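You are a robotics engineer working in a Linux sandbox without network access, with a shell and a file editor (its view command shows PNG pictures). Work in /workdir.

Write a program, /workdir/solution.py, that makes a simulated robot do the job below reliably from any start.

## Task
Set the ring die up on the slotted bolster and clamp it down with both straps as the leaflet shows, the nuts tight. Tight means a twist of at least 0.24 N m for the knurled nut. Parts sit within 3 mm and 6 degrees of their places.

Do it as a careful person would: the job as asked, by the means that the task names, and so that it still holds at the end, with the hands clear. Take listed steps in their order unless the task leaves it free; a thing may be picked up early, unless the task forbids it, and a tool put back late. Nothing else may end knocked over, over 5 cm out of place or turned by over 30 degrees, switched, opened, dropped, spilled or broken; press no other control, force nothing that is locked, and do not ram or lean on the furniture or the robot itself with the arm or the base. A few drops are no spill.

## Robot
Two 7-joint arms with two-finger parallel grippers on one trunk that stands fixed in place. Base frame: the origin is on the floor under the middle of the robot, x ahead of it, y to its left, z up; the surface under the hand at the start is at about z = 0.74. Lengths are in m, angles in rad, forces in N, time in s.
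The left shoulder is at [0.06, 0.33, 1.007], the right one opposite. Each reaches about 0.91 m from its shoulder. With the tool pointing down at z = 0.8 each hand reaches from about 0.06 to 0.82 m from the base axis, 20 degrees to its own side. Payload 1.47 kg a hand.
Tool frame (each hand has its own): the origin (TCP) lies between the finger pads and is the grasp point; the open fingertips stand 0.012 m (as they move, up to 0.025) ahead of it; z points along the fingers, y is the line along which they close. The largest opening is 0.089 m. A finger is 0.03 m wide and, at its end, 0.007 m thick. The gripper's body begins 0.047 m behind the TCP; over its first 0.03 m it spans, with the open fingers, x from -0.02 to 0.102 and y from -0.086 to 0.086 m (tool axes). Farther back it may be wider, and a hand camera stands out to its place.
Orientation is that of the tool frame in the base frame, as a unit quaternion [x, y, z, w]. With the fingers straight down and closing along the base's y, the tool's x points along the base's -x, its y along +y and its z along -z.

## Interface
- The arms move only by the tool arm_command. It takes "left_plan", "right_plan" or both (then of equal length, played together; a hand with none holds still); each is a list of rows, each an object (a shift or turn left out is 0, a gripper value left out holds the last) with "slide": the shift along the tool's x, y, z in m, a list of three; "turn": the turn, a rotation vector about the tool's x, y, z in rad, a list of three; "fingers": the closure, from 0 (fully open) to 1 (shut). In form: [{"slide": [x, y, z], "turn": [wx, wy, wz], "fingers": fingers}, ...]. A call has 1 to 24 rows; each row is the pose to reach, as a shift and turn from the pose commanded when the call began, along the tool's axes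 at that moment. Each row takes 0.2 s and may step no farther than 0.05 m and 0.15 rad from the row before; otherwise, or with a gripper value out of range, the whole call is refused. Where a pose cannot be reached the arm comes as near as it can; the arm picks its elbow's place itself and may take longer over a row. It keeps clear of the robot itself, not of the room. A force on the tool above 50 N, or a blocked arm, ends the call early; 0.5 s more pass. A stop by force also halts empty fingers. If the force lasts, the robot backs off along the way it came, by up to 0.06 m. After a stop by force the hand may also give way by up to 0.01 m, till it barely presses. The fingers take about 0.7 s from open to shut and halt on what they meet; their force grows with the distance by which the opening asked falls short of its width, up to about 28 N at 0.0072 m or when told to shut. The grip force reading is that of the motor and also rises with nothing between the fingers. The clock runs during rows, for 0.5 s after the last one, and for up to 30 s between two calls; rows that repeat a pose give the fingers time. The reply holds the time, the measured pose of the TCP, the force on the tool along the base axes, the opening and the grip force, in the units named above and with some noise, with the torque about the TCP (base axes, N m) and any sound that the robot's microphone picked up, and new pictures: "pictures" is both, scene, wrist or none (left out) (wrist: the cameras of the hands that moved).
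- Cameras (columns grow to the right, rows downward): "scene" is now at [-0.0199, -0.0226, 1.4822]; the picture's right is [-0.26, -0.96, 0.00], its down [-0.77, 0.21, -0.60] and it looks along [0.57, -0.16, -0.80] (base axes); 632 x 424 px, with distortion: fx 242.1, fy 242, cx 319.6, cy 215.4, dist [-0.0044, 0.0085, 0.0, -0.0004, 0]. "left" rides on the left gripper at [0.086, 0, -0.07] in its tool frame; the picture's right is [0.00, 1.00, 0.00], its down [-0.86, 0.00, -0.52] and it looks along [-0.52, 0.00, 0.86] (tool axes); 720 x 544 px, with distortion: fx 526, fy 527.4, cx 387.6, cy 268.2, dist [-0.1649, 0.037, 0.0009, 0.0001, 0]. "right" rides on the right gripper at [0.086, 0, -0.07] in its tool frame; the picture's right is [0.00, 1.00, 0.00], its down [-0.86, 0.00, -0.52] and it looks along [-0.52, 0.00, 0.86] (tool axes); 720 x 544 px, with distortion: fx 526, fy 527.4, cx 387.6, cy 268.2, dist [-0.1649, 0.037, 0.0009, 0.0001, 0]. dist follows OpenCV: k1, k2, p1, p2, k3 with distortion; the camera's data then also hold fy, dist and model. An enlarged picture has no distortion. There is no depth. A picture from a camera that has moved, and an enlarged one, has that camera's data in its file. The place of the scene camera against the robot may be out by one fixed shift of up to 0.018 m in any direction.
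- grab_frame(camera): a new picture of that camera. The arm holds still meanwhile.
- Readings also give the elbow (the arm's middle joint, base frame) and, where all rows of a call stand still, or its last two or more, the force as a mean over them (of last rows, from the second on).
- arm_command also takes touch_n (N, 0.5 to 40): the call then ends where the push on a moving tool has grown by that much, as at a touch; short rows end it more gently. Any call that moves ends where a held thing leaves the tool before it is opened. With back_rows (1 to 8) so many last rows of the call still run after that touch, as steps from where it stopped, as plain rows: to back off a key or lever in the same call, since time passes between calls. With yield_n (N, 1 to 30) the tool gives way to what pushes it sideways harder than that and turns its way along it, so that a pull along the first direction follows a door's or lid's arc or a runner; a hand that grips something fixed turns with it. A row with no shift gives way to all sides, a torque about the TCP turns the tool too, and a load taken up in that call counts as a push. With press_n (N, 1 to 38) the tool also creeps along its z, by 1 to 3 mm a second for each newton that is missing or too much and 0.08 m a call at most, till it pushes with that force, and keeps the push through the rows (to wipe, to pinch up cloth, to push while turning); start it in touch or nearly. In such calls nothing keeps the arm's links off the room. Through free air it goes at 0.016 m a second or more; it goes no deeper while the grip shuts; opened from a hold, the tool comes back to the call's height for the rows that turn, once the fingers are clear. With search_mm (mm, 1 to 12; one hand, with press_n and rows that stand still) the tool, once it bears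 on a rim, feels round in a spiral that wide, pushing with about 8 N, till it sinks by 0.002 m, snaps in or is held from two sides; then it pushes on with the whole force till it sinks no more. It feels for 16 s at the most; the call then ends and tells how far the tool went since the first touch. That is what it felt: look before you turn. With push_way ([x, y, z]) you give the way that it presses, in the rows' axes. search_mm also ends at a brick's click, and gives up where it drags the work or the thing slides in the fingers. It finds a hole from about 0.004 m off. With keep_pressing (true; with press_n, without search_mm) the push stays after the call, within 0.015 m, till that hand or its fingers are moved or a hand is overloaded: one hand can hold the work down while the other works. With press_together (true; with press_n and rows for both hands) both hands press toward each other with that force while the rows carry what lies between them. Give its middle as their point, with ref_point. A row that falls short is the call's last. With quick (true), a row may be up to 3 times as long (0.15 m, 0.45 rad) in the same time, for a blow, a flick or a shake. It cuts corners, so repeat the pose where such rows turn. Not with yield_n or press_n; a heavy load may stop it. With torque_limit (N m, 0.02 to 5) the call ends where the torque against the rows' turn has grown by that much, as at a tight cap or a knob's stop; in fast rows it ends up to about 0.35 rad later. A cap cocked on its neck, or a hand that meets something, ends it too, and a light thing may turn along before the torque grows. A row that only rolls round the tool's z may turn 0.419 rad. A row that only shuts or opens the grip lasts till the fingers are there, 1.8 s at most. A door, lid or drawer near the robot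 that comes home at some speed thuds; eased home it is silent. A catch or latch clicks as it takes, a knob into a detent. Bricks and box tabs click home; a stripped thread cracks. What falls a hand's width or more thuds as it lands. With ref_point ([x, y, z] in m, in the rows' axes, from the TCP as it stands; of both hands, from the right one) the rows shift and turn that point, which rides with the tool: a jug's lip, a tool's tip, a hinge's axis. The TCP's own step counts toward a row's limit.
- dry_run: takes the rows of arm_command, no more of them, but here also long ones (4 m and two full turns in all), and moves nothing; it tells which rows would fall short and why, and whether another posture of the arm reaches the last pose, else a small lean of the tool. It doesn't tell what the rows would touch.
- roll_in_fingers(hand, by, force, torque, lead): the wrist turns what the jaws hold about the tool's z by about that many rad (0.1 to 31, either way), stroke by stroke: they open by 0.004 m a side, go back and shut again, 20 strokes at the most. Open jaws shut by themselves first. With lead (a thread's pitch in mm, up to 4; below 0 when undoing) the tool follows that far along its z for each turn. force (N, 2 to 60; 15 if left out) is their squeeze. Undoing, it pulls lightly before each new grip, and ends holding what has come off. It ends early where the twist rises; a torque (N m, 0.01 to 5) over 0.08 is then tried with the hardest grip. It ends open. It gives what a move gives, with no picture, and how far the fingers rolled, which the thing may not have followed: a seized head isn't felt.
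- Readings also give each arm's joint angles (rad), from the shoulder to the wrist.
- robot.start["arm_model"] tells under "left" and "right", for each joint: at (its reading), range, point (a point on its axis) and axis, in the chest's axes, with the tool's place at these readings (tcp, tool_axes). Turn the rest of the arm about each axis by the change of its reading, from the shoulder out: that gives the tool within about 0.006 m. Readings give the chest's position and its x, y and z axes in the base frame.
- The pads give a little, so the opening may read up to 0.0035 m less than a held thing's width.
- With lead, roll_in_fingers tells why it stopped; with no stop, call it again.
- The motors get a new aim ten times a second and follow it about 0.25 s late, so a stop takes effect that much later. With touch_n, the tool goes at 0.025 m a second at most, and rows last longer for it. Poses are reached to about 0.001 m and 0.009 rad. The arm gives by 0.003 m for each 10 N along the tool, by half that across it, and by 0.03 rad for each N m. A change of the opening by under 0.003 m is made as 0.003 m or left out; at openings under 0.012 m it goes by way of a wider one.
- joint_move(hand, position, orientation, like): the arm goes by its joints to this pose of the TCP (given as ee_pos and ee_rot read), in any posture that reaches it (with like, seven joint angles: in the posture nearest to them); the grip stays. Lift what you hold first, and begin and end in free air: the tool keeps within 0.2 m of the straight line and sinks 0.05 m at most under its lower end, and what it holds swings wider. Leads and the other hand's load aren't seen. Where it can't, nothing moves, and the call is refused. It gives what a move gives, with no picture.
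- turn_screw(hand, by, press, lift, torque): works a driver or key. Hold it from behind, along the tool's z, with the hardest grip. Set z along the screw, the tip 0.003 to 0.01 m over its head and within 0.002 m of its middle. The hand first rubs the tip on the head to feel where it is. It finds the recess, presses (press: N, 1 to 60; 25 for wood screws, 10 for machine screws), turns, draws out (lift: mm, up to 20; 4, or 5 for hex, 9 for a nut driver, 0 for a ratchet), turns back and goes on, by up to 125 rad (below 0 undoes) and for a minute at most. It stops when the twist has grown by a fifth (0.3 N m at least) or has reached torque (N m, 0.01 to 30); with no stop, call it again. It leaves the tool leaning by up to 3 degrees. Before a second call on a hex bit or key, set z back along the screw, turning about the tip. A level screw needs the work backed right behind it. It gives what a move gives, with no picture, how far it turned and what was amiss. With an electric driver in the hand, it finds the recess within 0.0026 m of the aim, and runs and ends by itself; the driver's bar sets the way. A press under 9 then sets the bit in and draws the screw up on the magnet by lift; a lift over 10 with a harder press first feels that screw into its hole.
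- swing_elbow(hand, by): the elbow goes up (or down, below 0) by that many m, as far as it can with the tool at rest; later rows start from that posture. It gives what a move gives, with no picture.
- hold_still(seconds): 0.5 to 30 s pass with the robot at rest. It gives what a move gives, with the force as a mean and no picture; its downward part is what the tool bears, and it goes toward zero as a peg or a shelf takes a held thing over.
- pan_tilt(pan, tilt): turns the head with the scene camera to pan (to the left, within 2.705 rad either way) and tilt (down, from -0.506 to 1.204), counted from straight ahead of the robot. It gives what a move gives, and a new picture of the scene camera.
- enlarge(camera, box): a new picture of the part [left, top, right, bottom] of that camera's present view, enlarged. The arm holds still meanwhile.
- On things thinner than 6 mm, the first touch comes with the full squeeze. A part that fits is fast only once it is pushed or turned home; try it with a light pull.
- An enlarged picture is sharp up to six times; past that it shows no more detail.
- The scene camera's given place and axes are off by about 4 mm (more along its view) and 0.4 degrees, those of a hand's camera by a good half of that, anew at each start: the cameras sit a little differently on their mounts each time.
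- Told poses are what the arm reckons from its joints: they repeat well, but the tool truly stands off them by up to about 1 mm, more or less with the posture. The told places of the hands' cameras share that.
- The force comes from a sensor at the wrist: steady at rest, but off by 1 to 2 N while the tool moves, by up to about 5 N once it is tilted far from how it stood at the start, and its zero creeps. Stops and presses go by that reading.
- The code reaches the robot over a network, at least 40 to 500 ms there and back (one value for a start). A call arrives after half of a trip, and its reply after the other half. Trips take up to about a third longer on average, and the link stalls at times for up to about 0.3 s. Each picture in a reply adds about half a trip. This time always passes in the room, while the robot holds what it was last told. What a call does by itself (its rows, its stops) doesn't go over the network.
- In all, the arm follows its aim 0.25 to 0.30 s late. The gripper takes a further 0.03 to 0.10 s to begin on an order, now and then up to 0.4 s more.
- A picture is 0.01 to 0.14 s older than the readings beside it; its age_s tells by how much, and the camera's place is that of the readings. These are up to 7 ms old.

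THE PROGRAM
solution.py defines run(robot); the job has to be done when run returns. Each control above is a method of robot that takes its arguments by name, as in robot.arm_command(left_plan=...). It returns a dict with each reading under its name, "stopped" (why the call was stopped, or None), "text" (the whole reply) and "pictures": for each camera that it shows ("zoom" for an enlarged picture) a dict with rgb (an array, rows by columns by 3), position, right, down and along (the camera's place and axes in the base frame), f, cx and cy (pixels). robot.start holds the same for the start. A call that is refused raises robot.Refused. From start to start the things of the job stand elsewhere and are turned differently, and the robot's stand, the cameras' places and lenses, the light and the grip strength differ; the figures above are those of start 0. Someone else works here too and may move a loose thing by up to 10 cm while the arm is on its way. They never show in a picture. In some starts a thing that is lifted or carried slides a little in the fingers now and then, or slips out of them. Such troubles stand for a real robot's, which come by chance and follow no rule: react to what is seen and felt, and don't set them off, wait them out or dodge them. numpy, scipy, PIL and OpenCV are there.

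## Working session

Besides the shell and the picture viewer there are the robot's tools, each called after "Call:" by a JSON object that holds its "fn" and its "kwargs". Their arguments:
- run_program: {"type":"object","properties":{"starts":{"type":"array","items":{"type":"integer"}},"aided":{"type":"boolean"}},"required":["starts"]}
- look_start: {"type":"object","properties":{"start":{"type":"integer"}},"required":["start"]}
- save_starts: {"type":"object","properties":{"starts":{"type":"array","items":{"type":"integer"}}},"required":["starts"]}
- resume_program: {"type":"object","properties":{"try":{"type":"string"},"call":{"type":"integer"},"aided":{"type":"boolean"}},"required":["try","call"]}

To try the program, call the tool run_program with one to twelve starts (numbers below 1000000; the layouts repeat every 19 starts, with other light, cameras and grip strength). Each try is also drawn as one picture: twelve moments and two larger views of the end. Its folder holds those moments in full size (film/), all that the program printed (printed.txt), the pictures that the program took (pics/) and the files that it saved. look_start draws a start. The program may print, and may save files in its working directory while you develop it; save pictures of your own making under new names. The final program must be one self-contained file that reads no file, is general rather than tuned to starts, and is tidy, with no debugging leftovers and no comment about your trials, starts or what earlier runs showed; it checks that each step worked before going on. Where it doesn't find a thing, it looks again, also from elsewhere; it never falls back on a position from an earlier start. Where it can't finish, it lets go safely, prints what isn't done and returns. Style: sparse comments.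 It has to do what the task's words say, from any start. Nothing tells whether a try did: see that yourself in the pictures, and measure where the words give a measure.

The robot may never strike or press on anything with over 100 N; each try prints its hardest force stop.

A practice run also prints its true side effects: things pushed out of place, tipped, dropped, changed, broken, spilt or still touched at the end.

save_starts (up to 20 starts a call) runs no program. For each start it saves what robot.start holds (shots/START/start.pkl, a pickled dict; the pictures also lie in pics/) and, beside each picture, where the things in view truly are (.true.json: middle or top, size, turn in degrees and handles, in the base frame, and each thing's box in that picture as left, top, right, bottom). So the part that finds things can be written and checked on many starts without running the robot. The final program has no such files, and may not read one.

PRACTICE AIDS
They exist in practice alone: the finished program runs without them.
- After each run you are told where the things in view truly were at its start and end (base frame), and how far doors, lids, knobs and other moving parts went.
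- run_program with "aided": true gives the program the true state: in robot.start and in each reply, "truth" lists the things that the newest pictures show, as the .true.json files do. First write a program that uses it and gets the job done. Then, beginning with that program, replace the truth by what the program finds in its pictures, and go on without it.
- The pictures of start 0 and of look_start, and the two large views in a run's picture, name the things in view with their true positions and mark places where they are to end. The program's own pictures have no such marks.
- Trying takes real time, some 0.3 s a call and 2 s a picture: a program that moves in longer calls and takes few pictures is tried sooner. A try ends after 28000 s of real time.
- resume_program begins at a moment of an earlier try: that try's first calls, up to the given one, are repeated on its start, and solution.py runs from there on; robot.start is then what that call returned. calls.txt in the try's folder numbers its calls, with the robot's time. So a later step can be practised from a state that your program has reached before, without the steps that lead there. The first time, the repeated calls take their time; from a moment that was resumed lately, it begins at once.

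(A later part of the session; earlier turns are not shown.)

```bash
cd /workdir; cat src/e_job.py
```

```text
# ---------------------------------------------------------------- grasps

# in mm: the fingertips' height over a thing's foot
TIPS = {'bolt': 45, 'holder': 4, 'die': 20, 'heel': 7, 'strap': 2.5, 'washer': 1.7, 'nut': 4}
LEANS = [(0, 0, 0), (0, 0.2, 0), (0, -0.2, 0), (0, 0.35, 0), (0, -0.35, 0), (0.12, 0, 0), (-0.12, 0, 0)]
TIPS_BACK = 0.42  # the tilt from which all but a bolt tip back onto their feet

Grasp = namedtuple('Grasp', 'merit room pose spot width gap')


def pinches(thing, any_way):
    """Where the fingers can close on a thing: frames in it whose y runs across, each with the corners so spanned."""
    kind, blocks, oblong_kind = thing.kind, thing.shape.blocks, SYMMETRY[thing.kind] == PI
    period = (PI / 2 if oblong_kind else PI / 12) if any_way else SYMMETRY[kind] or PI / 12
    first = 0 if thing.upright or oblong_kind else np.arctan2(thing.pose[2, 1], thing.pose[2, 0])
    height = TIPS[kind] * MM if thing.upright or kind == 'bolt' else HEIGHT[kind] / 2
    found = [(level((0, 0, height), first + turn), blocks[-1][0]) for turn in np.arange(0, 6.2, period)]
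    if not thing.upright:
        middle = level((0, 0, HEIGHT[kind] / 2), first)
        found += [(middle @ frame(turn=(turn, 0, 0)), thing.shape.corners) for turn in (PI / 2, -PI / 2)]
        if kind == 'bolt':
            found += [(level((0, 0, 4.5 * MM), turn), blocks[0][0]) for turn in np.arange(4) * PI / 2]
    return found


def stances(thing, any_way):
    """Hand poses that close on a thing: each with the spot it closes on, the width there and what speaks against it."""
    sinks, leans = (0,), LEANS if any_way else LEANS[:1]
    if not thing.upright:
        sinks, leans = (6 * MM, 2 * MM), LEANS[:5] + [(0, -0.56, 0)]
    if any_way and (thing.upright or SYMMETRY[thing.kind] == PI):  # straight sides may be held by their tops
        sinks += (-0.3 * HEIGHT[thing.kind],)
    floor = thing.shape.bottom(thing.pose)
    for spot, corners in pinches(thing, any_way):
        size, spot = np.ptp(apply(inverse(spot), corners), axis=0), thing.pose @ spot
        width, along = size[1], 0 if abs(spot[2, 0]) < abs(spot[2, 2]) else 2
        if abs(spot[2, 1]) > 0.25:
            continue
        farthest = max(0.012, 0.25 * size[along])
        for offset, sink, lean in product(farthest * np.array([0, 0.5, -0.5, 1, -1] if any_way else [0]), sinks, leans):
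            tips = hand_pose(spot[:3, 3] + offset * spot[:3, along], np.arctan2(-spot[0, 1], spot[1, 1]))
            tips = tips @ frame((0.007 * np.sign(lean[1]) * thing.upright, 0, 0), lean) @ frame((0, 0, sink))
            dip = 0.0155 * abs(np.sin(lean[1])) + (width / 2 + 0.012) * abs(lean[0])
            pose = raised(tips, max(floor + 1.7 * MM + dip - tips[2, 3], 0)) @ frame((0, 0, -tip_depth(width)))
            cost = 0.04 * abs(offset) + 6 * MM * (abs(lean[1]) + 4 * abs(lean[0])) + 0.02 * abs(spot[2, 1])
            if abs((inverse(pose) @ spot)[0, 3]) < farthest + 1.5 * MM:
                yield pose, spot, width, cost - 0.3 * sink


def righted(kind, hold):
    """How the hand can set down a thing held so: on its foot or nearly, or from upside down on its side; else None."""
    x, y, z = hold[:3, 2]
    lean = np.arctan2(x, -z)
    tilt = PI / 2 if lean > 2.2 else np.clip(lean - 0.6, 0, TIPS_BACK * (kind != 'bolt'))
    if abs(y) < 0.3 and -0.6 < lean - tilt < 1.13:
        return resting(kind, -tilt * hold[1, :3])


def choose_grasp(arm, thing, bench, any_way=False, without=None):
    """The best way to take a thing: as its step needs it or, for moving it about, in any way."""
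    cloud, clutter = (points[np.linalg.norm(points[:, :2] - thing.middle[:2], axis=1) < 0.2]
                      for points in (bench.cloud(thing, without), bench.clutter()))
    best = Grasp(-1, -1, None, None, 0, 0)
    for pose, spot, width, cost in sorted(stances(thing, any_way), key=lambda stance: stance[3]):
        hold = inverse(pose) @ thing.pose
        rest = None if thing.upright else righted(thing.kind, hold)
        cost += 0.3 * MM * abs(arm.wrist(pose) - arm.wrist(arm.aim)) + 3 * MM * bench.failures(pose)
        if 7 * MM + 0.03 * (rest is not None) - cost < best.merit or not arm.works_at(pose):
            continue
        for gap in np.minimum(width + np.array([12, 8, 5]) * MM, OPEN):
            boxes, slack = hand_boxes(gap), (gap - width) / 2
            room, free = clearance(pose, boxes, cloud), clearance(pose, boxes, clutter)
            merit = min(room, slack) + 0.1 * min(room, 0.01) + 0.5 * min(max(free, -3 * MM) - slack, 0) - cost
            if rest is not None and min(room, free) > 2 * MM:
                down = rest @ inverse(hold)
                merit += 0.03 + min(lowest(down, boxes), 0) / 2 - 0.012 * abs(lean_of(down)[1])
            if merit > best.merit:
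                best = Grasp(merit, min(room, slack), pose, spot, width, gap)
    return best


def closed_on(tool, grasp, thing):
    """The thing's pose in the tool frame, once the fingers have squared and centred it."""
    spot = inverse(tool) @ grasp.spot
    squared = frame(spot[:3, 3] * (1, 0, 1), np.cross(spot[:3, 1], (0, -1, 0))) @ frame(turn=turn_of(spot))
    return squared @ inverse(grasp.spot) @ thing.pose


def free_spot(arm, bench):
    """The tool pose that sets the held thing on bare bench: righted, or else so that the next grasp can right it."""
    kind, thing, boxes = arm.thing.kind, arm.thing, hand_boxes(arm.gap + 0.01)
    if (rest := righted(kind, arm.hold)) is None:
        rest = resting(kind, turn_of(thing.pose))
    stands = rest[2, 2] > 0.9
    hand = rest @ inverse(arm.hold)
    hands = [raised(hand, max(-lowest(hand, boxes), 0))]
    if not stands:
        nexts = [pose for pose, *_ in stances(Thing(kind, rest), True) if righted(kind, inverse(pose) @ rest) is not None]
        hands += sorted(nexts, key=lambda pose: lean_of(pose)[1])[:1]
    cloud = np.vstack([bench.cloud(thing), bench.clutter()[::3]])
    room = bench.room(thing)[::6, ::6].ravel()
    places = GRID[::6, ::6].reshape(-1, 2)
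    need = np.linalg.norm(apply(rest, thing.shape.corners)[:, :2], axis=1).max() + (0.035 if stands else 0.05)
    cost = np.linalg.norm(places - arm.tool[:2, 3], axis=1) - 10 * np.minimum(room, need)
    for shoulder in (arm.shoulder, SHOULDERS['right']):
        cost += abs(np.linalg.norm(places - shoulder[:2], axis=1) - 0.47) > 0.19
    least, best = np.inf, None
    for index, yaw in product(np.argsort(cost)[:600:2], np.arange(24) * PI / 12):
        if cost[index] > least - 0.04:
            break
        poses = [level((*places[index], bench.z), yaw) @ hand for hand in hands]
        tight = [max(0.012 - clearance(pose, boxes, cloud), 0) if arm.works_at(pose) else 1 for pose in poses]
        total = cost[index] + 0.02 * abs(arm.wrist(poses[0]) - arm.wrist(arm.aim)) + 50 * tight[0] + 20 * sum(tight[1:])
        total += 0.3 * bench.failures(poses[0], 3)
        if total < least:
            least, best = total, poses[0]
    return best


# ---------------------------------------------------------------- the job

# what goes where on the bolster, in the leaflet's order: kind, x and the foot's height (mm)
STEPS = [('bolt', SLOT, FLOOR), ('bolt', -SLOT, FLOOR), ('holder', 0, TOP), ('die', 0, TOP),
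         ('heel', POCKET, TOP - 3), ('heel', -POCKET, TOP - 3), ('strap', SLOT, 46), ('strap', -SLOT, 46),
         ('washer', SLOT, 58), ('washer', -SLOT, 58), ('nut', SLOT, 66), ('nut', -SLOT, 66)]
# in mm over its seat: where a thing meets the rim of its place, and where it may stop (the nut on its thread)
ENTRY = {'bolt': 20, 'holder': 12, 'die': 18, 'heel': 3, 'strap': 34, 'washer': 22, 'nut': 14}
SHORT = {'bolt': 1.5, 'holder': 2, 'die': 1.5, 'heel': 1.5, 'strap': 3, 'washer': 3.5, 'nut': 10.5}
PITCH, THREAD, BOLT_PLAY = 1.5 * MM, 9 * MM, 0.7 * MM
TORQUE, SWING = 0.37, 2.4
STATIONS = [hand_pose((0.52, y, HIGH), side * PI / 2) for y, side in ((-0.42, 1), (-0.12, 1), (-0.02, -1), (-0.25, -1))]
MORE_STATIONS = [hand_pose((x, y, 1.04), heading) for x, y, heading in (
    (0.42, -0.4, -PI / 2), (0.55, -0.45, 0), (0.55, -0.2, 0), (0.5, 0, 0), (0.42, 0.12, PI / 2), (0.38, -0.15, PI / 2))]


class Job:
    def __init__(self, robot):
        self.right, self.left = Arm(robot, 'right'), Arm(robot, 'left')
        self.bench = Bench()
        self.done = {}  # the steps that are done, each with its thing

    # ------------------------------------------------------------ moving and looking

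    def travel(self, arm, goal, gap=None):
        """Up, across and down to the goal, clear of all that stands on the bench."""
        bench = self.bench
        arm.unwind()
        cloud, boxes = np.vstack([bench.cloud(arm.thing), bench.clutter()[::3]]), arm.boxes(gap)
        floor = bench.z + HEIGHT['bolt'] * ('bolt' in bench.missing())
        way, height = [arm.aim, goal], min(arm.aim[2, 3] + 0.03, goal[2, 3])
        if max(abs(lean_of(pose)[1]) for pose in way) > FAR_LEAN and abs(arm.wrist(goal) - arm.wrist(arm.aim)) > 0.3:
            way[1:1] = [hand_pose(pose[:3, 3], yaw_of(pose)) for pose in way]
        for pose in way[:1] + [pose for a, b in zip(way, way[1:]) for pose in arm.route(a, b, 0.012)]:
            height += lift_needed(raised(pose, height - pose[2, 3]), boxes, cloud, floor, 12 * MM)
        way[-1] = raised(goal, lift_needed(goal, boxes, cloud, bench.z, 10 * MM))
        way = [raised(pose, max(height - pose[2, 3], 0)) for pose in way] + way[-1:]
        arm.go(*(arm.within(pose) for pose in way), gap=gap)

    def hover(self, arm, pose, rise, back, gap=None):
        """Go to where the camera sees the spot of that tool pose almost straight on."""
        above = pose @ frame((0, 0, -rise))
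        aside = above @ frame((-back, 0, 0))
        self.travel(arm, aside if arm.reaches(aside) else above, gap)

    def look(self, arm, wanted=None):
        view = arm.look()
        if arm.thing is not None:
            arm.thing.pose = arm.tool @ arm.hold
        self.bench.review(view, arm.thing, wanted)
        return view

    def look_from(self, poses, wanted=None):
        for pose in poses:
            if self.right.reaches(self.right.within(pose)) and not self.bench.failures(pose):
                with self.bench.trying(pose):
                    self.travel(self.right, pose, OPEN)
                yield self.look(self.right, wanted)

    def round_about(self, place, rise):
        """Poses from which the right hand's camera sees a place from four sides."""
        heading = yaw_of(self.right.aim)
        return [hand_pose(place + (0, 0, rise), heading + turn) @ frame((rise / 2 - 0.05, 0, 0))
                for turn in (0, PI / 2, -PI / 2, PI)]

    def find(self, kind):
        """Look round till all things of a kind are known: first where one was lost, then all over the bench."""
        bench, views = self.bench, []
        if kind not in bench.missing():
            return
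        places = [np.append(thing.middle[:2], bench.z) for thing in bench.lost if thing.kind == kind]
        for view in self.look_from((self.round_about(places[-1], 0.2) if places else []) + STATIONS + MORE_STATIONS):
            views.append(view)
            if kind in bench.missing() and len(views) > 1:
                bench.track_down(kind, views)
            if kind not in bench.missing():
                return
        bench.adopt(bench.doubtful, 0.35)

    def survey(self):
        views = []
        for pose in STATIONS + MORE_STATIONS:
            self.travel(self.right, pose, OPEN)
            views.append(self.right.look())
            if len(views) >= len(STATIONS):
                self.bench = Bench()
                self.bench.take_in(views)
                if self.bench.all('bolster'):
                    return views
        raise Trouble('the bolster was not found')

    def gauge(self, overviews):
        """Find the camera's seat on the right hand by sight and the bolster's height by touch, and map the bench."""
        arm, bolster = self.right, self.bench.bolster
        views = [view for view in overviews if view.shows(apply(bolster.pose, bolster.shape.corners)).mean() > 0.5]
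        for turn in (0, PI, PI / 2, -PI / 2):
            pose = hand_pose(apply(bolster.pose, (0, 0, 0.14)), yaw_of(bolster.pose) + turn) @ frame((-0.02, 0, 0))
            if arm.reaches(pose) and sum(view not in overviews for view in views) < 2:
                self.travel(arm, pose)
                views.append(arm.look())
        _, bolster.pose, support = calibrate(views, bolster.pose, 0.01, 0.01)
        if support < 0.5:
            raise Trouble('the bolster was not made out')
        gap = 0.02
        spot = hand_pose(apply(bolster.pose, (0, -0.035, TOP * MM + tip_depth(gap))), yaw_of(arm.aim))
        self.travel(arm, raised(spot, 0.03), gap)
        arm.go(raised(spot, 0.015))
        if not arm.feel(raised(spot, -0.018), 3, 0.004):
            raise Trouble('the bolster was not felt')
        log('felt', (arm.tool - spot)[2, 3] * 1e3)  #dev
        bolster.pose[2, 3] = arm.tool[2, 3] - tip_depth(arm.gap) - TOP * MM
        arm.go(raised(spot, 0.04))
        mount, bolster.pose, support = calibrate(views, bolster.pose, 0.01, 0.2 * MM)
        log('cal', bolster.pose[:3, 3] * 1e3, support, mount[:3, 3] * 1e3, turn_of(mount) * 1e3)  #dev
        if support < 0.5:
            raise Trouble('the bolster is not as high as it was felt')
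        arm.mount, arm.gauged = mount, True
        for view in overviews:
            view.pose = view.told @ mount
        self.bench = Bench(bolster)
        self.bench.take_in(overviews)

    def gauge_left(self):
        arm, bolster = self.left, self.bench.bolster
        place = bolster.pose[:3, 3] + (0, 0, 0.17)
        self.travel(arm, hand_pose(place - 0.08 * unit(place - arm.shoulder) * (1, 1, 0), PI / 2))
        mount, _, support = calibrate([arm.look()], bolster.pose, 0.3 * MM, 0.3 * MM)
        log('cal left', support, mount[:3, 3] * 1e3, turn_of(mount) * 1e3)  #dev
        if support > 0.4:
            arm.mount, arm.gauged = mount, True

    # ------------------------------------------------------------ taking things

    def pick(self, arm, thing, any_way=False):
        """Look at a thing from close by till the best grasp stays the same, and take it so."""
        last = None
        for turn in range(4):
            grasp = choose_grasp(arm, thing, self.bench, any_way)
            if grasp.room < 0:
                raise Trouble(f'there is no room for the fingers at the {thing.kind}')
            with self.bench.trying(grasp.pose):
                if turn == 3 or (turn and alike(grasp.pose, last)):
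                    return self.seize(arm, thing, grasp)
                self.hover(arm, grasp.pose, 0.07, 0.035, grasp.gap)
            self.look(arm, thing)
            if thing not in self.bench.things or not (any_way or thing.upright):
                raise Trouble(f'the {thing.kind} does not lie as it did')
            last = grasp.pose

    def seize(self, arm, thing, grasp):
< truncated lines 272-316 >
...ped out')
        self.release(arm)
        thing.pose = bench.settled(thing.kind, thing.pose, 0.03, TIPS_BACK + 0.1)
        self.look(arm, thing)

    def relay(self, thing):
        """Move a thing to a free spot with whichever hand takes it best; False where neither can."""
        ways = [(choose_grasp(arm, thing, self.bench, True), arm) for arm in (self.right, self.left)]
        grasp, arm = max(ways, key=lambda way: way[0].merit - 1.5 * MM * (way[1] is self.left))
        log('relay', thing.kind, arm.hand, grasp.room * 1e3)  #dev
        if grasp.room < 1 * MM:
            return False
        if arm is self.left:
            self.travel(self.right, PARKED['right'])
            if not arm.gauged:
                self.gauge_left()
        self.pick(arm, thing, True)
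        self.put_down(arm)
        if arm is self.left:
            self.travel(arm, PARKED['left'])
        return True

    def fetch(self, kind):
        """Take a loose thing of that kind in the right hand, moving it or its neighbours first where need be."""
        bench, arm = self.bench, self.right
        for turn in range(6):
            things = [thing for thing in bench.all(kind) if thing.loose]
            if not things:
                raise GraveTrouble(f'no {kind} was found')
            thing = max(things, key=lambda thing: 1 if bench.astray(thing) else choose_grasp(arm, thing, bench).merit)
            if not bench.astray(thing) and choose_grasp(arm, thing, bench).room > 2 * MM:
                return self.pick(arm, thing)
            if not (self.relay(thing) or any(self.relay(other) for other in self.in_the_way(thing))):
                next(self.look_from(self.round_about(thing.middle, 0.12)[turn % 4:], thing), None)
            self.find(kind)
        raise GraveTrouble(f'the {kind} cannot be taken')

    def in_the_way(self, thing):
        """The loose things that hem that one in, first those whose going helps most."""
        def ease(without):
            return max(choose_grasp(arm, thing, self.bench, True, without).merit for arm in (self.right, self.left))

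        now = ease(None)
        gains = {other: ease(other) - now + MM * (apart(other.pose, thing.pose) < 0.055) for other in self.bench.things
                 if other.loose and other is not thing and apart(other.pose, thing.pose) < 0.12}
        return [other for other in sorted(gains, key=gains.get, reverse=True) if gains[other] > 0.5 * MM]

    # ------------------------------------------------------------ setting things in

    def seat(self, step):
        kind, x, z = step
        return self.bench.bolster.pose @ frame(np.array([x, LINE, z]) * MM)

    def goal(self, arm, seat):
        """The tool pose that puts the held thing on that seat, with the least turn of the wrist."""
        period = SYMMETRY[arm.thing.kind]
        turns = np.arange(0, 2 * PI - 0.01, period) if period else yaw_of(arm.hold) + np.arange(4) * PI / 2
        poses = [seat @ level((0, 0, 0), turn) @ inverse(arm.hold) for turn in turns]
        boards = self.bench.cloud(*self.bench.things)
        return min(poses, key=lambda pose: abs(arm.wrist(pose) - arm.wrist(arm.aim)) + 10 * (not arm.reaches(pose))
                   + 3 * (abs(arm.wrist(pose)) > 2.3) + 5 * (clearance(pose, arm.boxes(), boards) < 0.02))

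    def locate(self, view, step):
        """The seat's pose as this picture has it: on the bolster, or on the part that guides the thing."""
        bench, bolster = self.bench, self.bench.bolster
        spread = (2 * MM, 2 * MM, 0.3 * MM, 0, 0, 0.005)
        seen, support, _ = fit([view], bolster.shape, bolster.pose, spread, 2 * MM, bench.bodies(bolster))
        if support < 0.5:
            self.right.gauged = bool(self.done)
            raise Trouble('the bolster is not where it was')
        bolster.pose = sighted(view, seen, 'bolster', bench.z)
        seat = self.seat(step)
        for guide in [guide for guide in bench.all(GUIDE.get(step[0])) if apart(guide.pose, seat) < 0.01]:
            seen, support, _ = fit([view], guide.shape, guide.pose, spread, 2 * MM, bench.bodies(guide))
            seen = sighted(view, seen, guide.kind, guide.pose[2, 3])
            log(' guide', apply(inverse(bolster.pose), seen[:3, 3]) * 1e3, support)  #dev
            if support > 0.45 and apart(seen, seat) < 2.5 * MM:
                guide.pose[:2, 3] = seat[:2, 3] = seen[:2, 3]
        return seat

    def insert(self, arm, step):
        """Carry the held thing to its place, a bolt to the mouth of its slot, and let it down there."""
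        kind, _, z = step
        entry = ENTRY[kind] * MM
        to_mouth = frame((0, (MOUTH - LINE) * MM * (kind == 'bolt'), 0))
        seen = self.in_hand(arm, arm.look(), arm.hold, 2.5 * MM)
        self.hover(arm, self.goal(arm, self.seat(step) @ to_mouth), max(entry + 0.03, 0.095 - z * MM), 0.045)
        view = self.look(arm)
        self.in_hand(arm, view, seen, 1.2 * MM)
        seat = self.locate(view, step)
        goal = self.goal(arm, seat @ to_mouth)
        arm.go(raised(goal, arm.aim[2, 3] - goal[2, 3]), raised(goal, entry + 5 * MM))
        self.lower(arm, goal, kind)
        return seat

    def lower(self, arm, goal, kind):
        """Down to the goal; where the thing lands on the rim, try the likeliest spot that is still untried."""
        entry, allowed = ENTRY[kind] * MM, SHORT[kind] * MM
        spots = np.mgrid[-24:25, -24:25].reshape(2, -1).T * 0.1 * MM
        odds = np.exp(-0.5 * (np.linalg.norm(spots, axis=1) / (0.8 * MM)) ** 2)
        aim, lag, first = goal, np.zeros(2), []
        for _ in range(4 if kind == 'die' else 10):
            if kind != 'die' or self.wring(arm, raised(aim, entry)):
                arm.feel(raised(aim, -3 * MM), 4.5, 0.008, first)
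            if allowed < (arm.tool - goal)[2, 3] < entry - 5 * MM:
                log(' rub', (arm.tool - goal)[:3, 3] * 1e3, arm.reading('force'))  #dev
                arm.feel(raised(aim, -3 * MM), 9, 0.008)
            *tried, rest = (arm.tool - goal)[:3, 3]
            log(' down', (arm.tool - goal)[:3, 3] * 1e3, (aim - goal)[:2, 3] * 1e3, arm.reading('force'), arm.gap * 1e3)  #dev
            if rest < allowed and arm.holds():
                return
            if not arm.holds() or rest < entry - 5 * MM:
                break
            odds *= 1 - 0.9 * np.exp(-(np.linalg.norm(spots - tried, axis=1) / (0.45 * MM)) ** 4)
            lag += 0.5 * ((arm.tool - aim)[:2, 3] - lag)
            aim = shifted(goal, (*spots[odds.argmax()] - lag, 0))
            if kind == 'die':
                arm.go(raised(arm.tool, 6 * MM), raised(aim, entry + 4 * MM))
            else:
                first = [raised(arm.aim, 3 * MM)] + [raised(aim, rest + up * MM) for up in (4, 4, 2.5, 1, 0, -1, -2, -3)]
        raise Trouble(f'the {kind} did not go in')

    def wring(self, arm, rim):
        """Set the die lightly on its bore and twist it to and fro till it sinks; a harder push would cant it."""
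        arm.play([raised(rim, up * MM) for up in (2, 1, 0, -1, -2, -2.6, -2.6)])
        for turn, push in ((0.4, 3.5), (-0.4, 4), (0.4, 4.5), (-0.4, 5), (0.4, 5)):
            log(' wring', (arm.tool - rim)[:3, 3] * 1e3, arm.reading('force'))  #dev
            if not 0.9 * MM < (rim - arm.tool)[2, 3] < 3.2 * MM:
                break
            end = raised(rim, -push * MM) @ level((0, 0, 0), turn)
            arm.play(arm.route(arm.aim, end, 0.03) + [end])
        return (rim - arm.tool)[2, 3] > 3.2 * MM

    def slide(self, arm, seat):
        """Draw the held bolt along its slot to the end."""
        along = seat[:3, 1]
        for _ in range(4):
            rest = (seat - arm.tool @ arm.hold)[:3, 3] @ along
            if rest < 0.8 * MM:
                break
            arm.go(shifted(raised(arm.tool, 0.4 * MM), -MM * along))
            arm.feel(shifted(arm.aim, (rest + 4 * MM) * along), 6, 0.015)
            log(' slid', (inverse(seat) @ arm.tool @ arm.hold)[:3, 3] * 1e3, arm.reading('force'))  #dev

    def tighten(self, arm, seat):
        """Run the nut down its thread, stroke by stroke round the bolt's axis, till it is tight."""
        top = shifted(arm.tool, (*(seat - arm.tool @ arm.hold)[:2, 3], 0))[:3, 3]
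        needed = 2 * PI * np.clip((arm.tool @ arm.hold - seat)[2, 3] + BOLT_PLAY, 0, THREAD) / PITCH
        gap, turned, slowly = arm.width + 0.012, 0.0, False
        # Gripped along the slot, the nut draws the bolt back to the slot's end.
        along_slot = wrap(arm.bearing(top) - yaw_of(seat) + SWING - PI / 2, PI) + PI / 2 - SWING

        def pose(wrist):
            return hand_pose(top - (0, 0, PITCH * min(turned, needed) / (2 * PI)), arm.bearing(top) - wrist)

        for stroke in range(18):
            start = arm.wrist(arm.tool)
            slowly |= turned > needed - 3.2
            if stroke:
                fresh = along_slot if slowly else -SWING
                arm.grip(gap)
                arm.roll(pose(start), fresh - start, 0.4, gap)
                arm.grip(0)
                start = fresh
            if not arm.holds():
                break
            if slowly:
                arm.roll(pose(start), SWING - start, 0.12, 0, torque_limit=TORQUE)
            else:
                arm.roll(raised(pose(start), -BOLT_PLAY), min(SWING - start, needed - 3 - turned), 0.4, 0,
                         torque_limit=TORQUE / 2)
            turned += arm.wrist(arm.tool) - start
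            log(' stroke', turned, needed, slowly, arm.stopped_by('torque'), arm.reading('force'), arm.gap * 1e3)  #dev
            if slowly and arm.stopped_by('torque'):
                arm.roll(arm.aim, 0.3, 0.02, 0, torque_limit=TORQUE)
                log(' again', arm.stopped_by('torque'), arm.reading('moment'))  #dev
                if arm.stopped_by('torque'):
                    return
            slowly |= arm.stopped_by('torque') and stroke > 0
        raise Trouble('the nut did not come tight')

    def sits(self, views, thing, seat):
        """Whether the pictures show the thing on its seat; it takes two to tell its height and tilt."""
        free = len(views) > 1
        spread = (3 * MM, 3 * MM, 3 * MM * free, 0.02 * free, 0.02 * free, 0.1 * bool(SYMMETRY[thing.kind]))
        seen, support, _ = fit(views, thing.shape, seat, spread, 3 * MM, self.bench.bodies(thing))
        off = inverse(seat) @ seen
        log(' sits', thing.kind, off[:3, 3] * 1e3, np.degrees(turn_of(off)), support)  #dev
        return support > 0.45 and np.linalg.norm(off[:3, 3]) < (2.9 if free else 2.3) * MM and angle(off) < 0.09

    def begun(self, step):
        """A bolt that is in its slot already, or a nut that is on its thread."""
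        for thing in self.bench.all(step[0]):
            x, y, z = (inverse(self.seat(step)) @ thing.pose)[:3, 3] / MM
            if thing.kind in ('bolt', 'nut') and thing.loose and thing.upright and \
                    abs(x) < 4 and -60 < y < 4 and -5 < z < 12:
                return thing

    def set_up(self, step):
        arm, kind = self.right, step[0]
        if not arm.gauged:
            self.gauge(self.survey())
        self.find(kind)
        if thing := self.begun(step):
            self.pick(arm, thing)
            seat = self.seat(step)
        else:
            self.fetch(kind)
            seat = self.insert(arm, step)
        if kind == 'bolt':
            self.slide(arm, seat)
        if kind == 'nut':
            self.tighten(arm, seat)
        thing, seat = self.release(arm), self.seat(step)
        thing.seated = True
        views = [self.look(arm)]
        more = self.look_from(self.round_about(seat[:3, 3], 0.12)[1:])
        while not self.sits(views, thing, seat):
            if (view := next(more, None)) is None:
                self.bench.forget(thing)
                raise Trouble(f'the {kind} does not sit right')
            views.append(view)
        thing.pose, self.done[step] = seat, thing

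    # ------------------------------------------------------------ the whole

    def recover(self):
        """Get both hands empty and clear after a step that went wrong."""
        for arm in (self.left, self.right):
            for _ in range(2):
                if arm.holds() and not arm.feel(raised(arm.aim, 0.045), 15, 0.025):
                    with suppress(Trouble):
                        self.put_down(arm)
            if arm.holds():
                arm.feel(raised(arm.aim, self.bench.z - arm.aim[2, 3]), 4, 0.02)
            if arm.thing is not None or arm.tool[2, 3] < self.bench.z + 0.2:
                if arm.thing is not None:
                    thing, arm.thing = arm.thing, None
                    pose = arm.tool @ arm.hold
                    way = (thing.pose - pose)[:3, 3]
                    thing.pose = shifted(pose, unit(way) * min(np.linalg.norm(way), 0.05))
                    self.bench.forget(thing)
                arm.play([arm.tool], min(arm.gap + 0.012, OPEN) if arm.pinches() else None)
                arm.play(arm.route(arm.aim, arm.within(arm.aim @ frame((0, 0, -0.07)))))
            if arm.stuck:
                arm.get_clear(self.bench.z)
            if arm is self.left and apart(arm.tool, PARKED['left']) > 0.02:
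                self.travel(arm, PARKED['left'])

    def persist(self, action, *details):
        tries = 0
        while True:
            try:
                if tries:
                    self.recover()
                return action(*details)
            except Trouble as trouble:
                log('TROUBLE', trouble)  #dev
                if (tries := tries + trouble.weight) >= 12:
                    raise

    def inspect(self):
        """Look the finished set-up over, and strike what has shifted from the steps that are done."""
        views = list(self.look_from(self.round_about(self.bench.bolster.pose[:3, 3], 0.2)[:3]))
        for step, thing in list(self.done.items()):
            if thing.kind in ('die', 'strap', 'nut') and not self.sits(views, thing, self.seat(step)):
                del self.done[step]

    def work(self):
        self.left.jump(PARKED['left'])
        self.right.jump(STATIONS[0])
        self.finish()  #dev

    def finish(self):  #dev
        for step in STEPS:
            if step in self.done: continue  #dev
            checkpoint(self, STEPS.index(step))  #dev
            self.persist(self.set_up, step)
        self.persist(self.inspect)
        log('DONE' if len(self.done) == 12 else 'DONE BUT SHIFTED')  #dev

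    def leave(self):
        self.recover()
        self.travel(self.right, PARKED['right'])


def run(robot):
    job = Job(robot)
    for action in (job.work, lambda: job.persist(job.leave)):
        try:
            action()
        except Trouble as trouble:
            print(f'Stopped: {trouble}.')
    undone = [f'{"right" if x > 0 else "left"} {kind}' if x else kind
              for kind, x, z in STEPS if (kind, x, z) not in job.done]
    print('Not done: ' + ', '.join(undone) + '.' if undone else 'The die is set up and clamped.')
```

```bash
cd /workdir; sed -n 268,320p src/e_job.py; cat src/d_arm.py
```

```text
                raise Trouble(f'the {thing.kind} does not lie as it did')
            last = grasp.pose

    def seize(self, arm, thing, grasp):
        self.travel(arm, grasp.pose @ frame((0, 0, -0.065)), grasp.gap)
        if arm.feel(grasp.pose, 6, 0.02) and np.linalg.norm((arm.tool - grasp.pose)[:3, 3]) > 2 * MM:
            raise Trouble(f'the fingers met something at the {thing.kind}')
        arm.grip(0)
        log('grip', thing.kind, 'room', grasp.room * 1e3, 'gap', arm.gap * 1e3, 'lean', lean_of(grasp.pose) * 10, arm.wrist(grasp.pose))  #dev
        if not -5 * MM < arm.gap - grasp.width < 2.5 * MM:
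            raise Trouble(f'the {thing.kind} is not between the fingers')
        arm.thing, arm.hold, arm.width = thing, closed_on(arm.tool, grasp, thing), arm.gap
        thing.score = 1.0

    def in_hand(self, arm, view, hold, allowed):
        """How the picture shows the held thing in the tool frame, which must be near the given hold."""
        kind = arm.thing.kind
        spread = (3 * MM, 0.5 * MM, 0, 0, 0, 0.1 if kind == 'bolt' else 0.002)
        seen, support, _ = fit([view], arm.thing.shape, arm.tool @ hold, spread, 2 * MM, axes=arm.tool)
        seen = inverse(arm.tool) @ seen
        log(' in hand', (seen - hold)[:2, 3] * 1e3, turn_of(seen @ inverse(hold))[2] * 1e3, support, arm.gap * 1e3)  #dev
        if not arm.holds() or support < 0.4 or np.linalg.norm((seen - hold)[:3, 3]) > allowed:
            raise Trouble(f'the {kind} is not held as it should be')
        if kind == 'bolt':
            arm.hold[:3, :3] = seen[:3, :3]
        return seen

    def release(self, arm):
        thing, arm.thing = arm.thing, None
        thing.pose, thing.views = arm.tool @ arm.hold, []
        arm.play([arm.tool], min(arm.gap + 0.01, OPEN))
        arm.go(arm.aim @ frame((0, 0, -0.07)))
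        return thing

    def put_down(self, arm):
        bench, thing = self.bench, arm.thing
        for turn in range(4):
            goal = free_spot(arm, bench)
            with bench.trying(goal):
                self.hover(arm, goal, 0.07, 0.035)
                self.look(arm)
                bare = bench.ground_at(apply(goal @ arm.hold, thing.shape.corners)).min() > 0
                if turn == 3 or (bare and clearance(goal, arm.boxes(arm.gap + 0.01), bench.cloud(thing)) > 5 * MM):
                    self.travel(arm, raised(goal, 0.04))
                    break
        arm.feel(raised(goal, -8 * MM), 4, 0.01)
        log('put down', (arm.tool - goal)[:3, 3] * 1e3, 'lean', lean_of(goal) * 10, arm.wrist(goal))  #dev
        if not arm.holds():
            raise Trouble(f'the {thing.kind} has slipped out')
        self.release(arm)
        thing.pose = bench.settled(thing.kind, thing.pose, 0.03, TIPS_BACK + 0.1)
        self.look(arm, thing)



# ---------------------------------------------------------------- arms

OPEN, HIGH, FAR_LEAN = 0.089, 1.07, 0.45
SHOULDERS = {'left': np.array([0.06, 0.33, 1.007]), 'right': np.array([0.06, -0.33, 1.007])}


def hand_pose(position, heading, lean=0.0):
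    """Fingers down with the camera toward heading; a lean swings the fingertips to the camera's side."""
    return level(position, heading) @ frame(turn=(PI, 0, 0)) @ frame(turn=(0, lean, 0))


PARKED = {'left': hand_pose((0.33, 0.66, 1.12), 0), 'right': hand_pose((0.45, -0.48, 1.1), 0)}


def lean_of(pose):
    return turn_of(inverse(hand_pose((0, 0, 0), yaw_of(pose))) @ pose)


def hand_boxes(gap, load=None):
    """The hand as boxes that reach up from an end: middle x, y, half sizes x, y and the end's z (tool axes)."""
    inner, tip = gap / MM / 2, tip_depth(gap) / MM
    knuckle = 51 + 0.84 * inner
    boxes = [(0, 0, 37, 52, -47), (60, 0, 43, 20, -60), (-40, 0, 16, 20, -80),
             (0, 0, 50, 50, -100), (0, 0, 75, 75, -190)]
    for outer, half, end in ((inner + 7, 15.5, tip), (inner + 13.5, 15.5, tip - 9),
                             ((inner + 13.5 + knuckle) / 2, 10, tip - 40), (knuckle, 10, tip - 50)):
        boxes += [(0, sign * (outer + inner) / 2, half, (outer - inner) / 2, end) for sign in (1, -1)]
    boxes = np.array(boxes) * MM
    if load is not None:
        low, high = load.min(0), load.max(0)
        boxes = np.vstack([boxes, [*(low + high)[:2] / 2, *(high - low)[:2] / 2, high[2]]])
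    return boxes


def distances(pose, boxes, cloud):
    """For each point and box: how far the point lies beside the box, and how far beyond its end."""
    near = cloud[np.linalg.norm(cloud[:, :2] - apply(pose, (0, 0, -0.13))[:2], axis=1) < 0.17]
    q = apply(inverse(pose), near)[:, None]
    beside = np.maximum(abs(q[..., 0] - boxes[:, 0]) - boxes[:, 2], abs(q[..., 1] - boxes[:, 1]) - boxes[:, 3])
    return beside, q[..., 2] - boxes[:, 4]


def clearance(pose, boxes, cloud):
    return np.maximum(*distances(pose, boxes, cloud)).min(initial=1.0)


def lowest(pose, boxes):
    ends = apply(pose, boxes[:, [0, 1, 4]])[:, 2]
    return (ends - boxes[:, 2:4] @ abs(pose[2, :2])).min()


def lift_needed(pose, boxes, cloud, floor, margin):
    lift = max(floor + margin - lowest(pose, boxes), 0.0)
    while (short := margin - clearance(raised(pose, lift), boxes, cloud)) > 0:
        lift += max(short, 2 * MM)
    return lift


class Arm:
    def __init__(self, robot, hand):
        self.robot, self.hand = robot, hand
        self.side = 1 if hand == 'right' else -1
        self.shoulder = SHOULDERS[hand]
        self.mount, self.gauged = np.eye(4), False  # how the camera sits off its told place
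        self.thing = self.hold = None  # what the fingers hold, and its pose in the tool frame
        self.width, self.stuck = 0.0, False
        self.note(robot.start)
        self.aim = self.tool  # the pose last commanded, from which rows count

    def note(self, reply):
        self.reply = reply
        self.tool = frame(self.reading('ee_pos'), Rotation.from_quat(self.reading('ee_rot')).as_rotvec())
        self.gap = self.reading('finger_gap')
        return not reply['stopped']

    def call(self, control, **arguments):
        try:
            return self.note(getattr(self.robot, control)(**arguments))
        except self.robot.Refused as refusal:
            raise Trouble(f'the {self.hand} arm refused a move: {refusal}') from refusal

    def reading(self, name):
        return self.reply[f'{self.hand}_{name}']

    def boxes(self, gap=None):
        load = None if self.thing is None else apply(self.hold, self.thing.shape.corners)
        return hand_boxes(max(self.gap, gap or 0), load)

    def bearing(self, position):
        return np.arctan2(position[1] - self.shoulder[1], position[0] - self.shoulder[0])

    def wrist(self, pose):
        return wrap(self.bearing(pose[:3, 3]) - yaw_of(pose))

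    def spare(self, pose):
        """How much farther the arm could stretch."""
        along = pose[:3, 2]
        wrist = pose[:3, 3] - 0.247 * along - self.shoulder
        wrist -= 0.076 * unit(np.cross(np.cross(along, wrist), along))
        return 0.638 - np.linalg.norm(wrist)

    def reaches(self, pose):
        lean, wrist, back = lean_of(pose)[1], abs(self.wrist(pose)), apply(pose, (0, 0, -0.25))
        # A far lean away from the shoulder would pass the wrist's dead point and swing the elbow out.
        if abs(lean) > FAR_LEAN and not (1.2 * (lean > 0) <= wrist < 2.2 and -0.5 < self.side * back[1] < 0.3):
            return False
        nearest = min(np.linalg.norm((back - shoulder)[:2]) for shoulder in SHOULDERS.values())
        return self.spare(pose) > 0 and wrist < 2.6 and nearest > 0.185

    def works_at(self, pose):
        return self.reaches(pose) and self.reaches(raised(pose, 0.07)) and self.reaches(pose @ frame((0, 0, -0.07)))

    def within(self, pose):
        """The pose, drawn toward the shoulder as far as need be."""
        while self.spare(pose) < 0:
            pose = shifted(pose, 2 * MM * unit((self.shoulder - pose[:3, 3]) * (1, 1, 0)))
        return pose

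    def route(self, start, goal, step=0.045):
        """Poses along the straight line, turning the way round that the wrist allows."""
        start, goal = (np.r_[T[:3, 3], self.wrist(T), lean_of(T)] for T in (start, goal))
        count = max(1, np.ceil(np.linalg.norm((goal - start)[:3]) / step))
        while True:
            states = np.linspace(start, goal, int(count) + 1)
            poses = [hand_pose(s[:3], self.bearing(s) - s[3]) @ frame(turn=s[4:]) for s in states]
            if max(angle(inverse(a) @ b) for a, b in zip(poses, poses[1:])) < 3 * step:
                return poses[1:]
            count = np.ceil(1.2 * count)

    def play(self, poses, gap=None, **options):
        """Run through the poses; False where the move was stopped."""
        for k in range(0, len(poses), 22):
            steps = [inverse(self.aim) @ pose for pose in poses[k:k + 22]]
            rows, last = [], np.zeros(3)
            for step in steps:
                turn = turn_of(step)
                last = turn - 2 * PI * unit(turn) * (np.linalg.norm(turn - last) > PI)
                rows.append({'slide': step[:3, 3].tolist(), 'turn': last.tolist()})
            if gap is not None:
                rows[0]['fingers'] = float(np.clip(1 - gap / OPEN, 0, 1))
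            arrived = self.call('arm_command', **{self.hand + '_plan': rows}, **options)
            self.aim = self.aim @ frame(rows[-1]['slide'], rows[-1]['turn'])
            if not arrived or np.linalg.norm((self.tool - self.aim)[:3, 3]) > 0.012:
                self.aim = self.tool
                return False
        return True

    def go(self, *goals, gap=None):
        """Through free air from one goal to the next."""
        poses = [self.aim]
        for goal in goals:
            poses += self.route(poses[-1], goal) + [goal]
        if not self.play(poses[1:], gap):
            knocked = self.stopped_by('force') or self.stopped_by('block')
            self.stuck = not self.reply['stopped']
            raise (GraveTrouble if knocked else Trouble)(f'the {self.hand} arm {self.reply["stopped"] or "fell short"}')
        error = inverse(self.aim) @ self.tool
        shift, turn = error[:3, 3], turn_of(error)
        share = 1 if np.linalg.norm(shift) > 1.6 * MM or np.linalg.norm(turn) > 0.012 else 0.3
        self.aim = self.aim @ frame(share * shift, share * turn)

    def feel(self, goal, force, speed, first=()):
        """Move (by way of the first poses) toward the goal till the push has grown by force; True at a touch."""
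        start = [self.aim, *first][-1]
        way, turn = goal[:3, 3] - start[:3, 3], turn_of(inverse(start) @ goal)
        count = int(max(np.linalg.norm(way) / (0.2 * speed), np.linalg.norm(turn) / 0.05)) + 1
        poses = [shifted(start, way * t) @ frame(turn=turn * t) for t in np.arange(1, count + 1) / count]
        return not self.play([*first, *poses], touch_n=force)

    def roll(self, start, by, step, gap, **options):
        """Set the fingers, then roll round the tool's z from that pose."""
        turns = np.linspace(0, by, int(abs(by) / step) + 2)
        return self.play([start @ level((0, 0, 0), turn) for turn in [*turns, by]], gap, **options)

    def grip(self, gap):
        self.play([self.aim], gap)

    def pinches(self):
        return self.reading('finger_force') > 5 and self.gap > 3 * MM

    def holds(self):
        return self.thing is not None and self.pinches() and self.gap > self.width - 6 * MM

    def stopped_by(self, cause):
        return cause in (self.reply['stopped'] or '')

    def jump(self, pose):
        like = [self.side * self.bearing(pose[:3, 3]), 0, 0, 1.7, 0, 1.4, self.side * self.wrist(pose)]
        arrived = self.call('joint_move', hand=self.hand, position=pose[:3, 3].tolist(), like=[float(a) for a in like],
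                            orientation=Rotation.from_matrix(pose[:3, :3]).as_quat().tolist())
        self.aim = pose if arrived else self.tool

    def unwind(self):
        """Where the wrist has flipped over or the upper arm has wound round, take the usual posture again high up."""
        joints = self.reading('joint angles')
        flipped, wound = joints[5] < 0, abs(joints[2]) > 0.75 and self.thing is None
        if (flipped or wound) and np.linalg.norm(lean_of(self.tool)) < FAR_LEAN:
            high = self.within(hand_pose((*self.tool[:2, 3], HIGH), yaw_of(self.tool)))
            outward = 0.4 * flipped * np.array([np.sin(self.wrist(high)), np.cos(self.wrist(high)), 0])
            self.play(self.route(self.aim, high @ frame(turn=outward)))
            with suppress(Trouble):
                self.jump(high)

    def get_clear(self, floor):
        """From where a move fell short: up by whichever way the arm can go, and by the joints to its rest."""
        self.stuck = False
        for way in ((0, 0, 1), (0, -self.side, 1), (1, 0, 1), (-1, 0, 1)):
            if (rise := floor + 0.2 - self.tool[2, 3]) > 0.01:
                self.feel(shifted(self.aim, rise * np.array(way)), 10, 0.025)
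        if self.tool[2, 3] > floor + 0.17:
            self.jump(PARKED[self.hand])

    def look(self):
        self.play([self.aim], pictures='wrist')
        return View(self.reply['pictures'][self.hand], self.tool, self.gap, self.mount)
```

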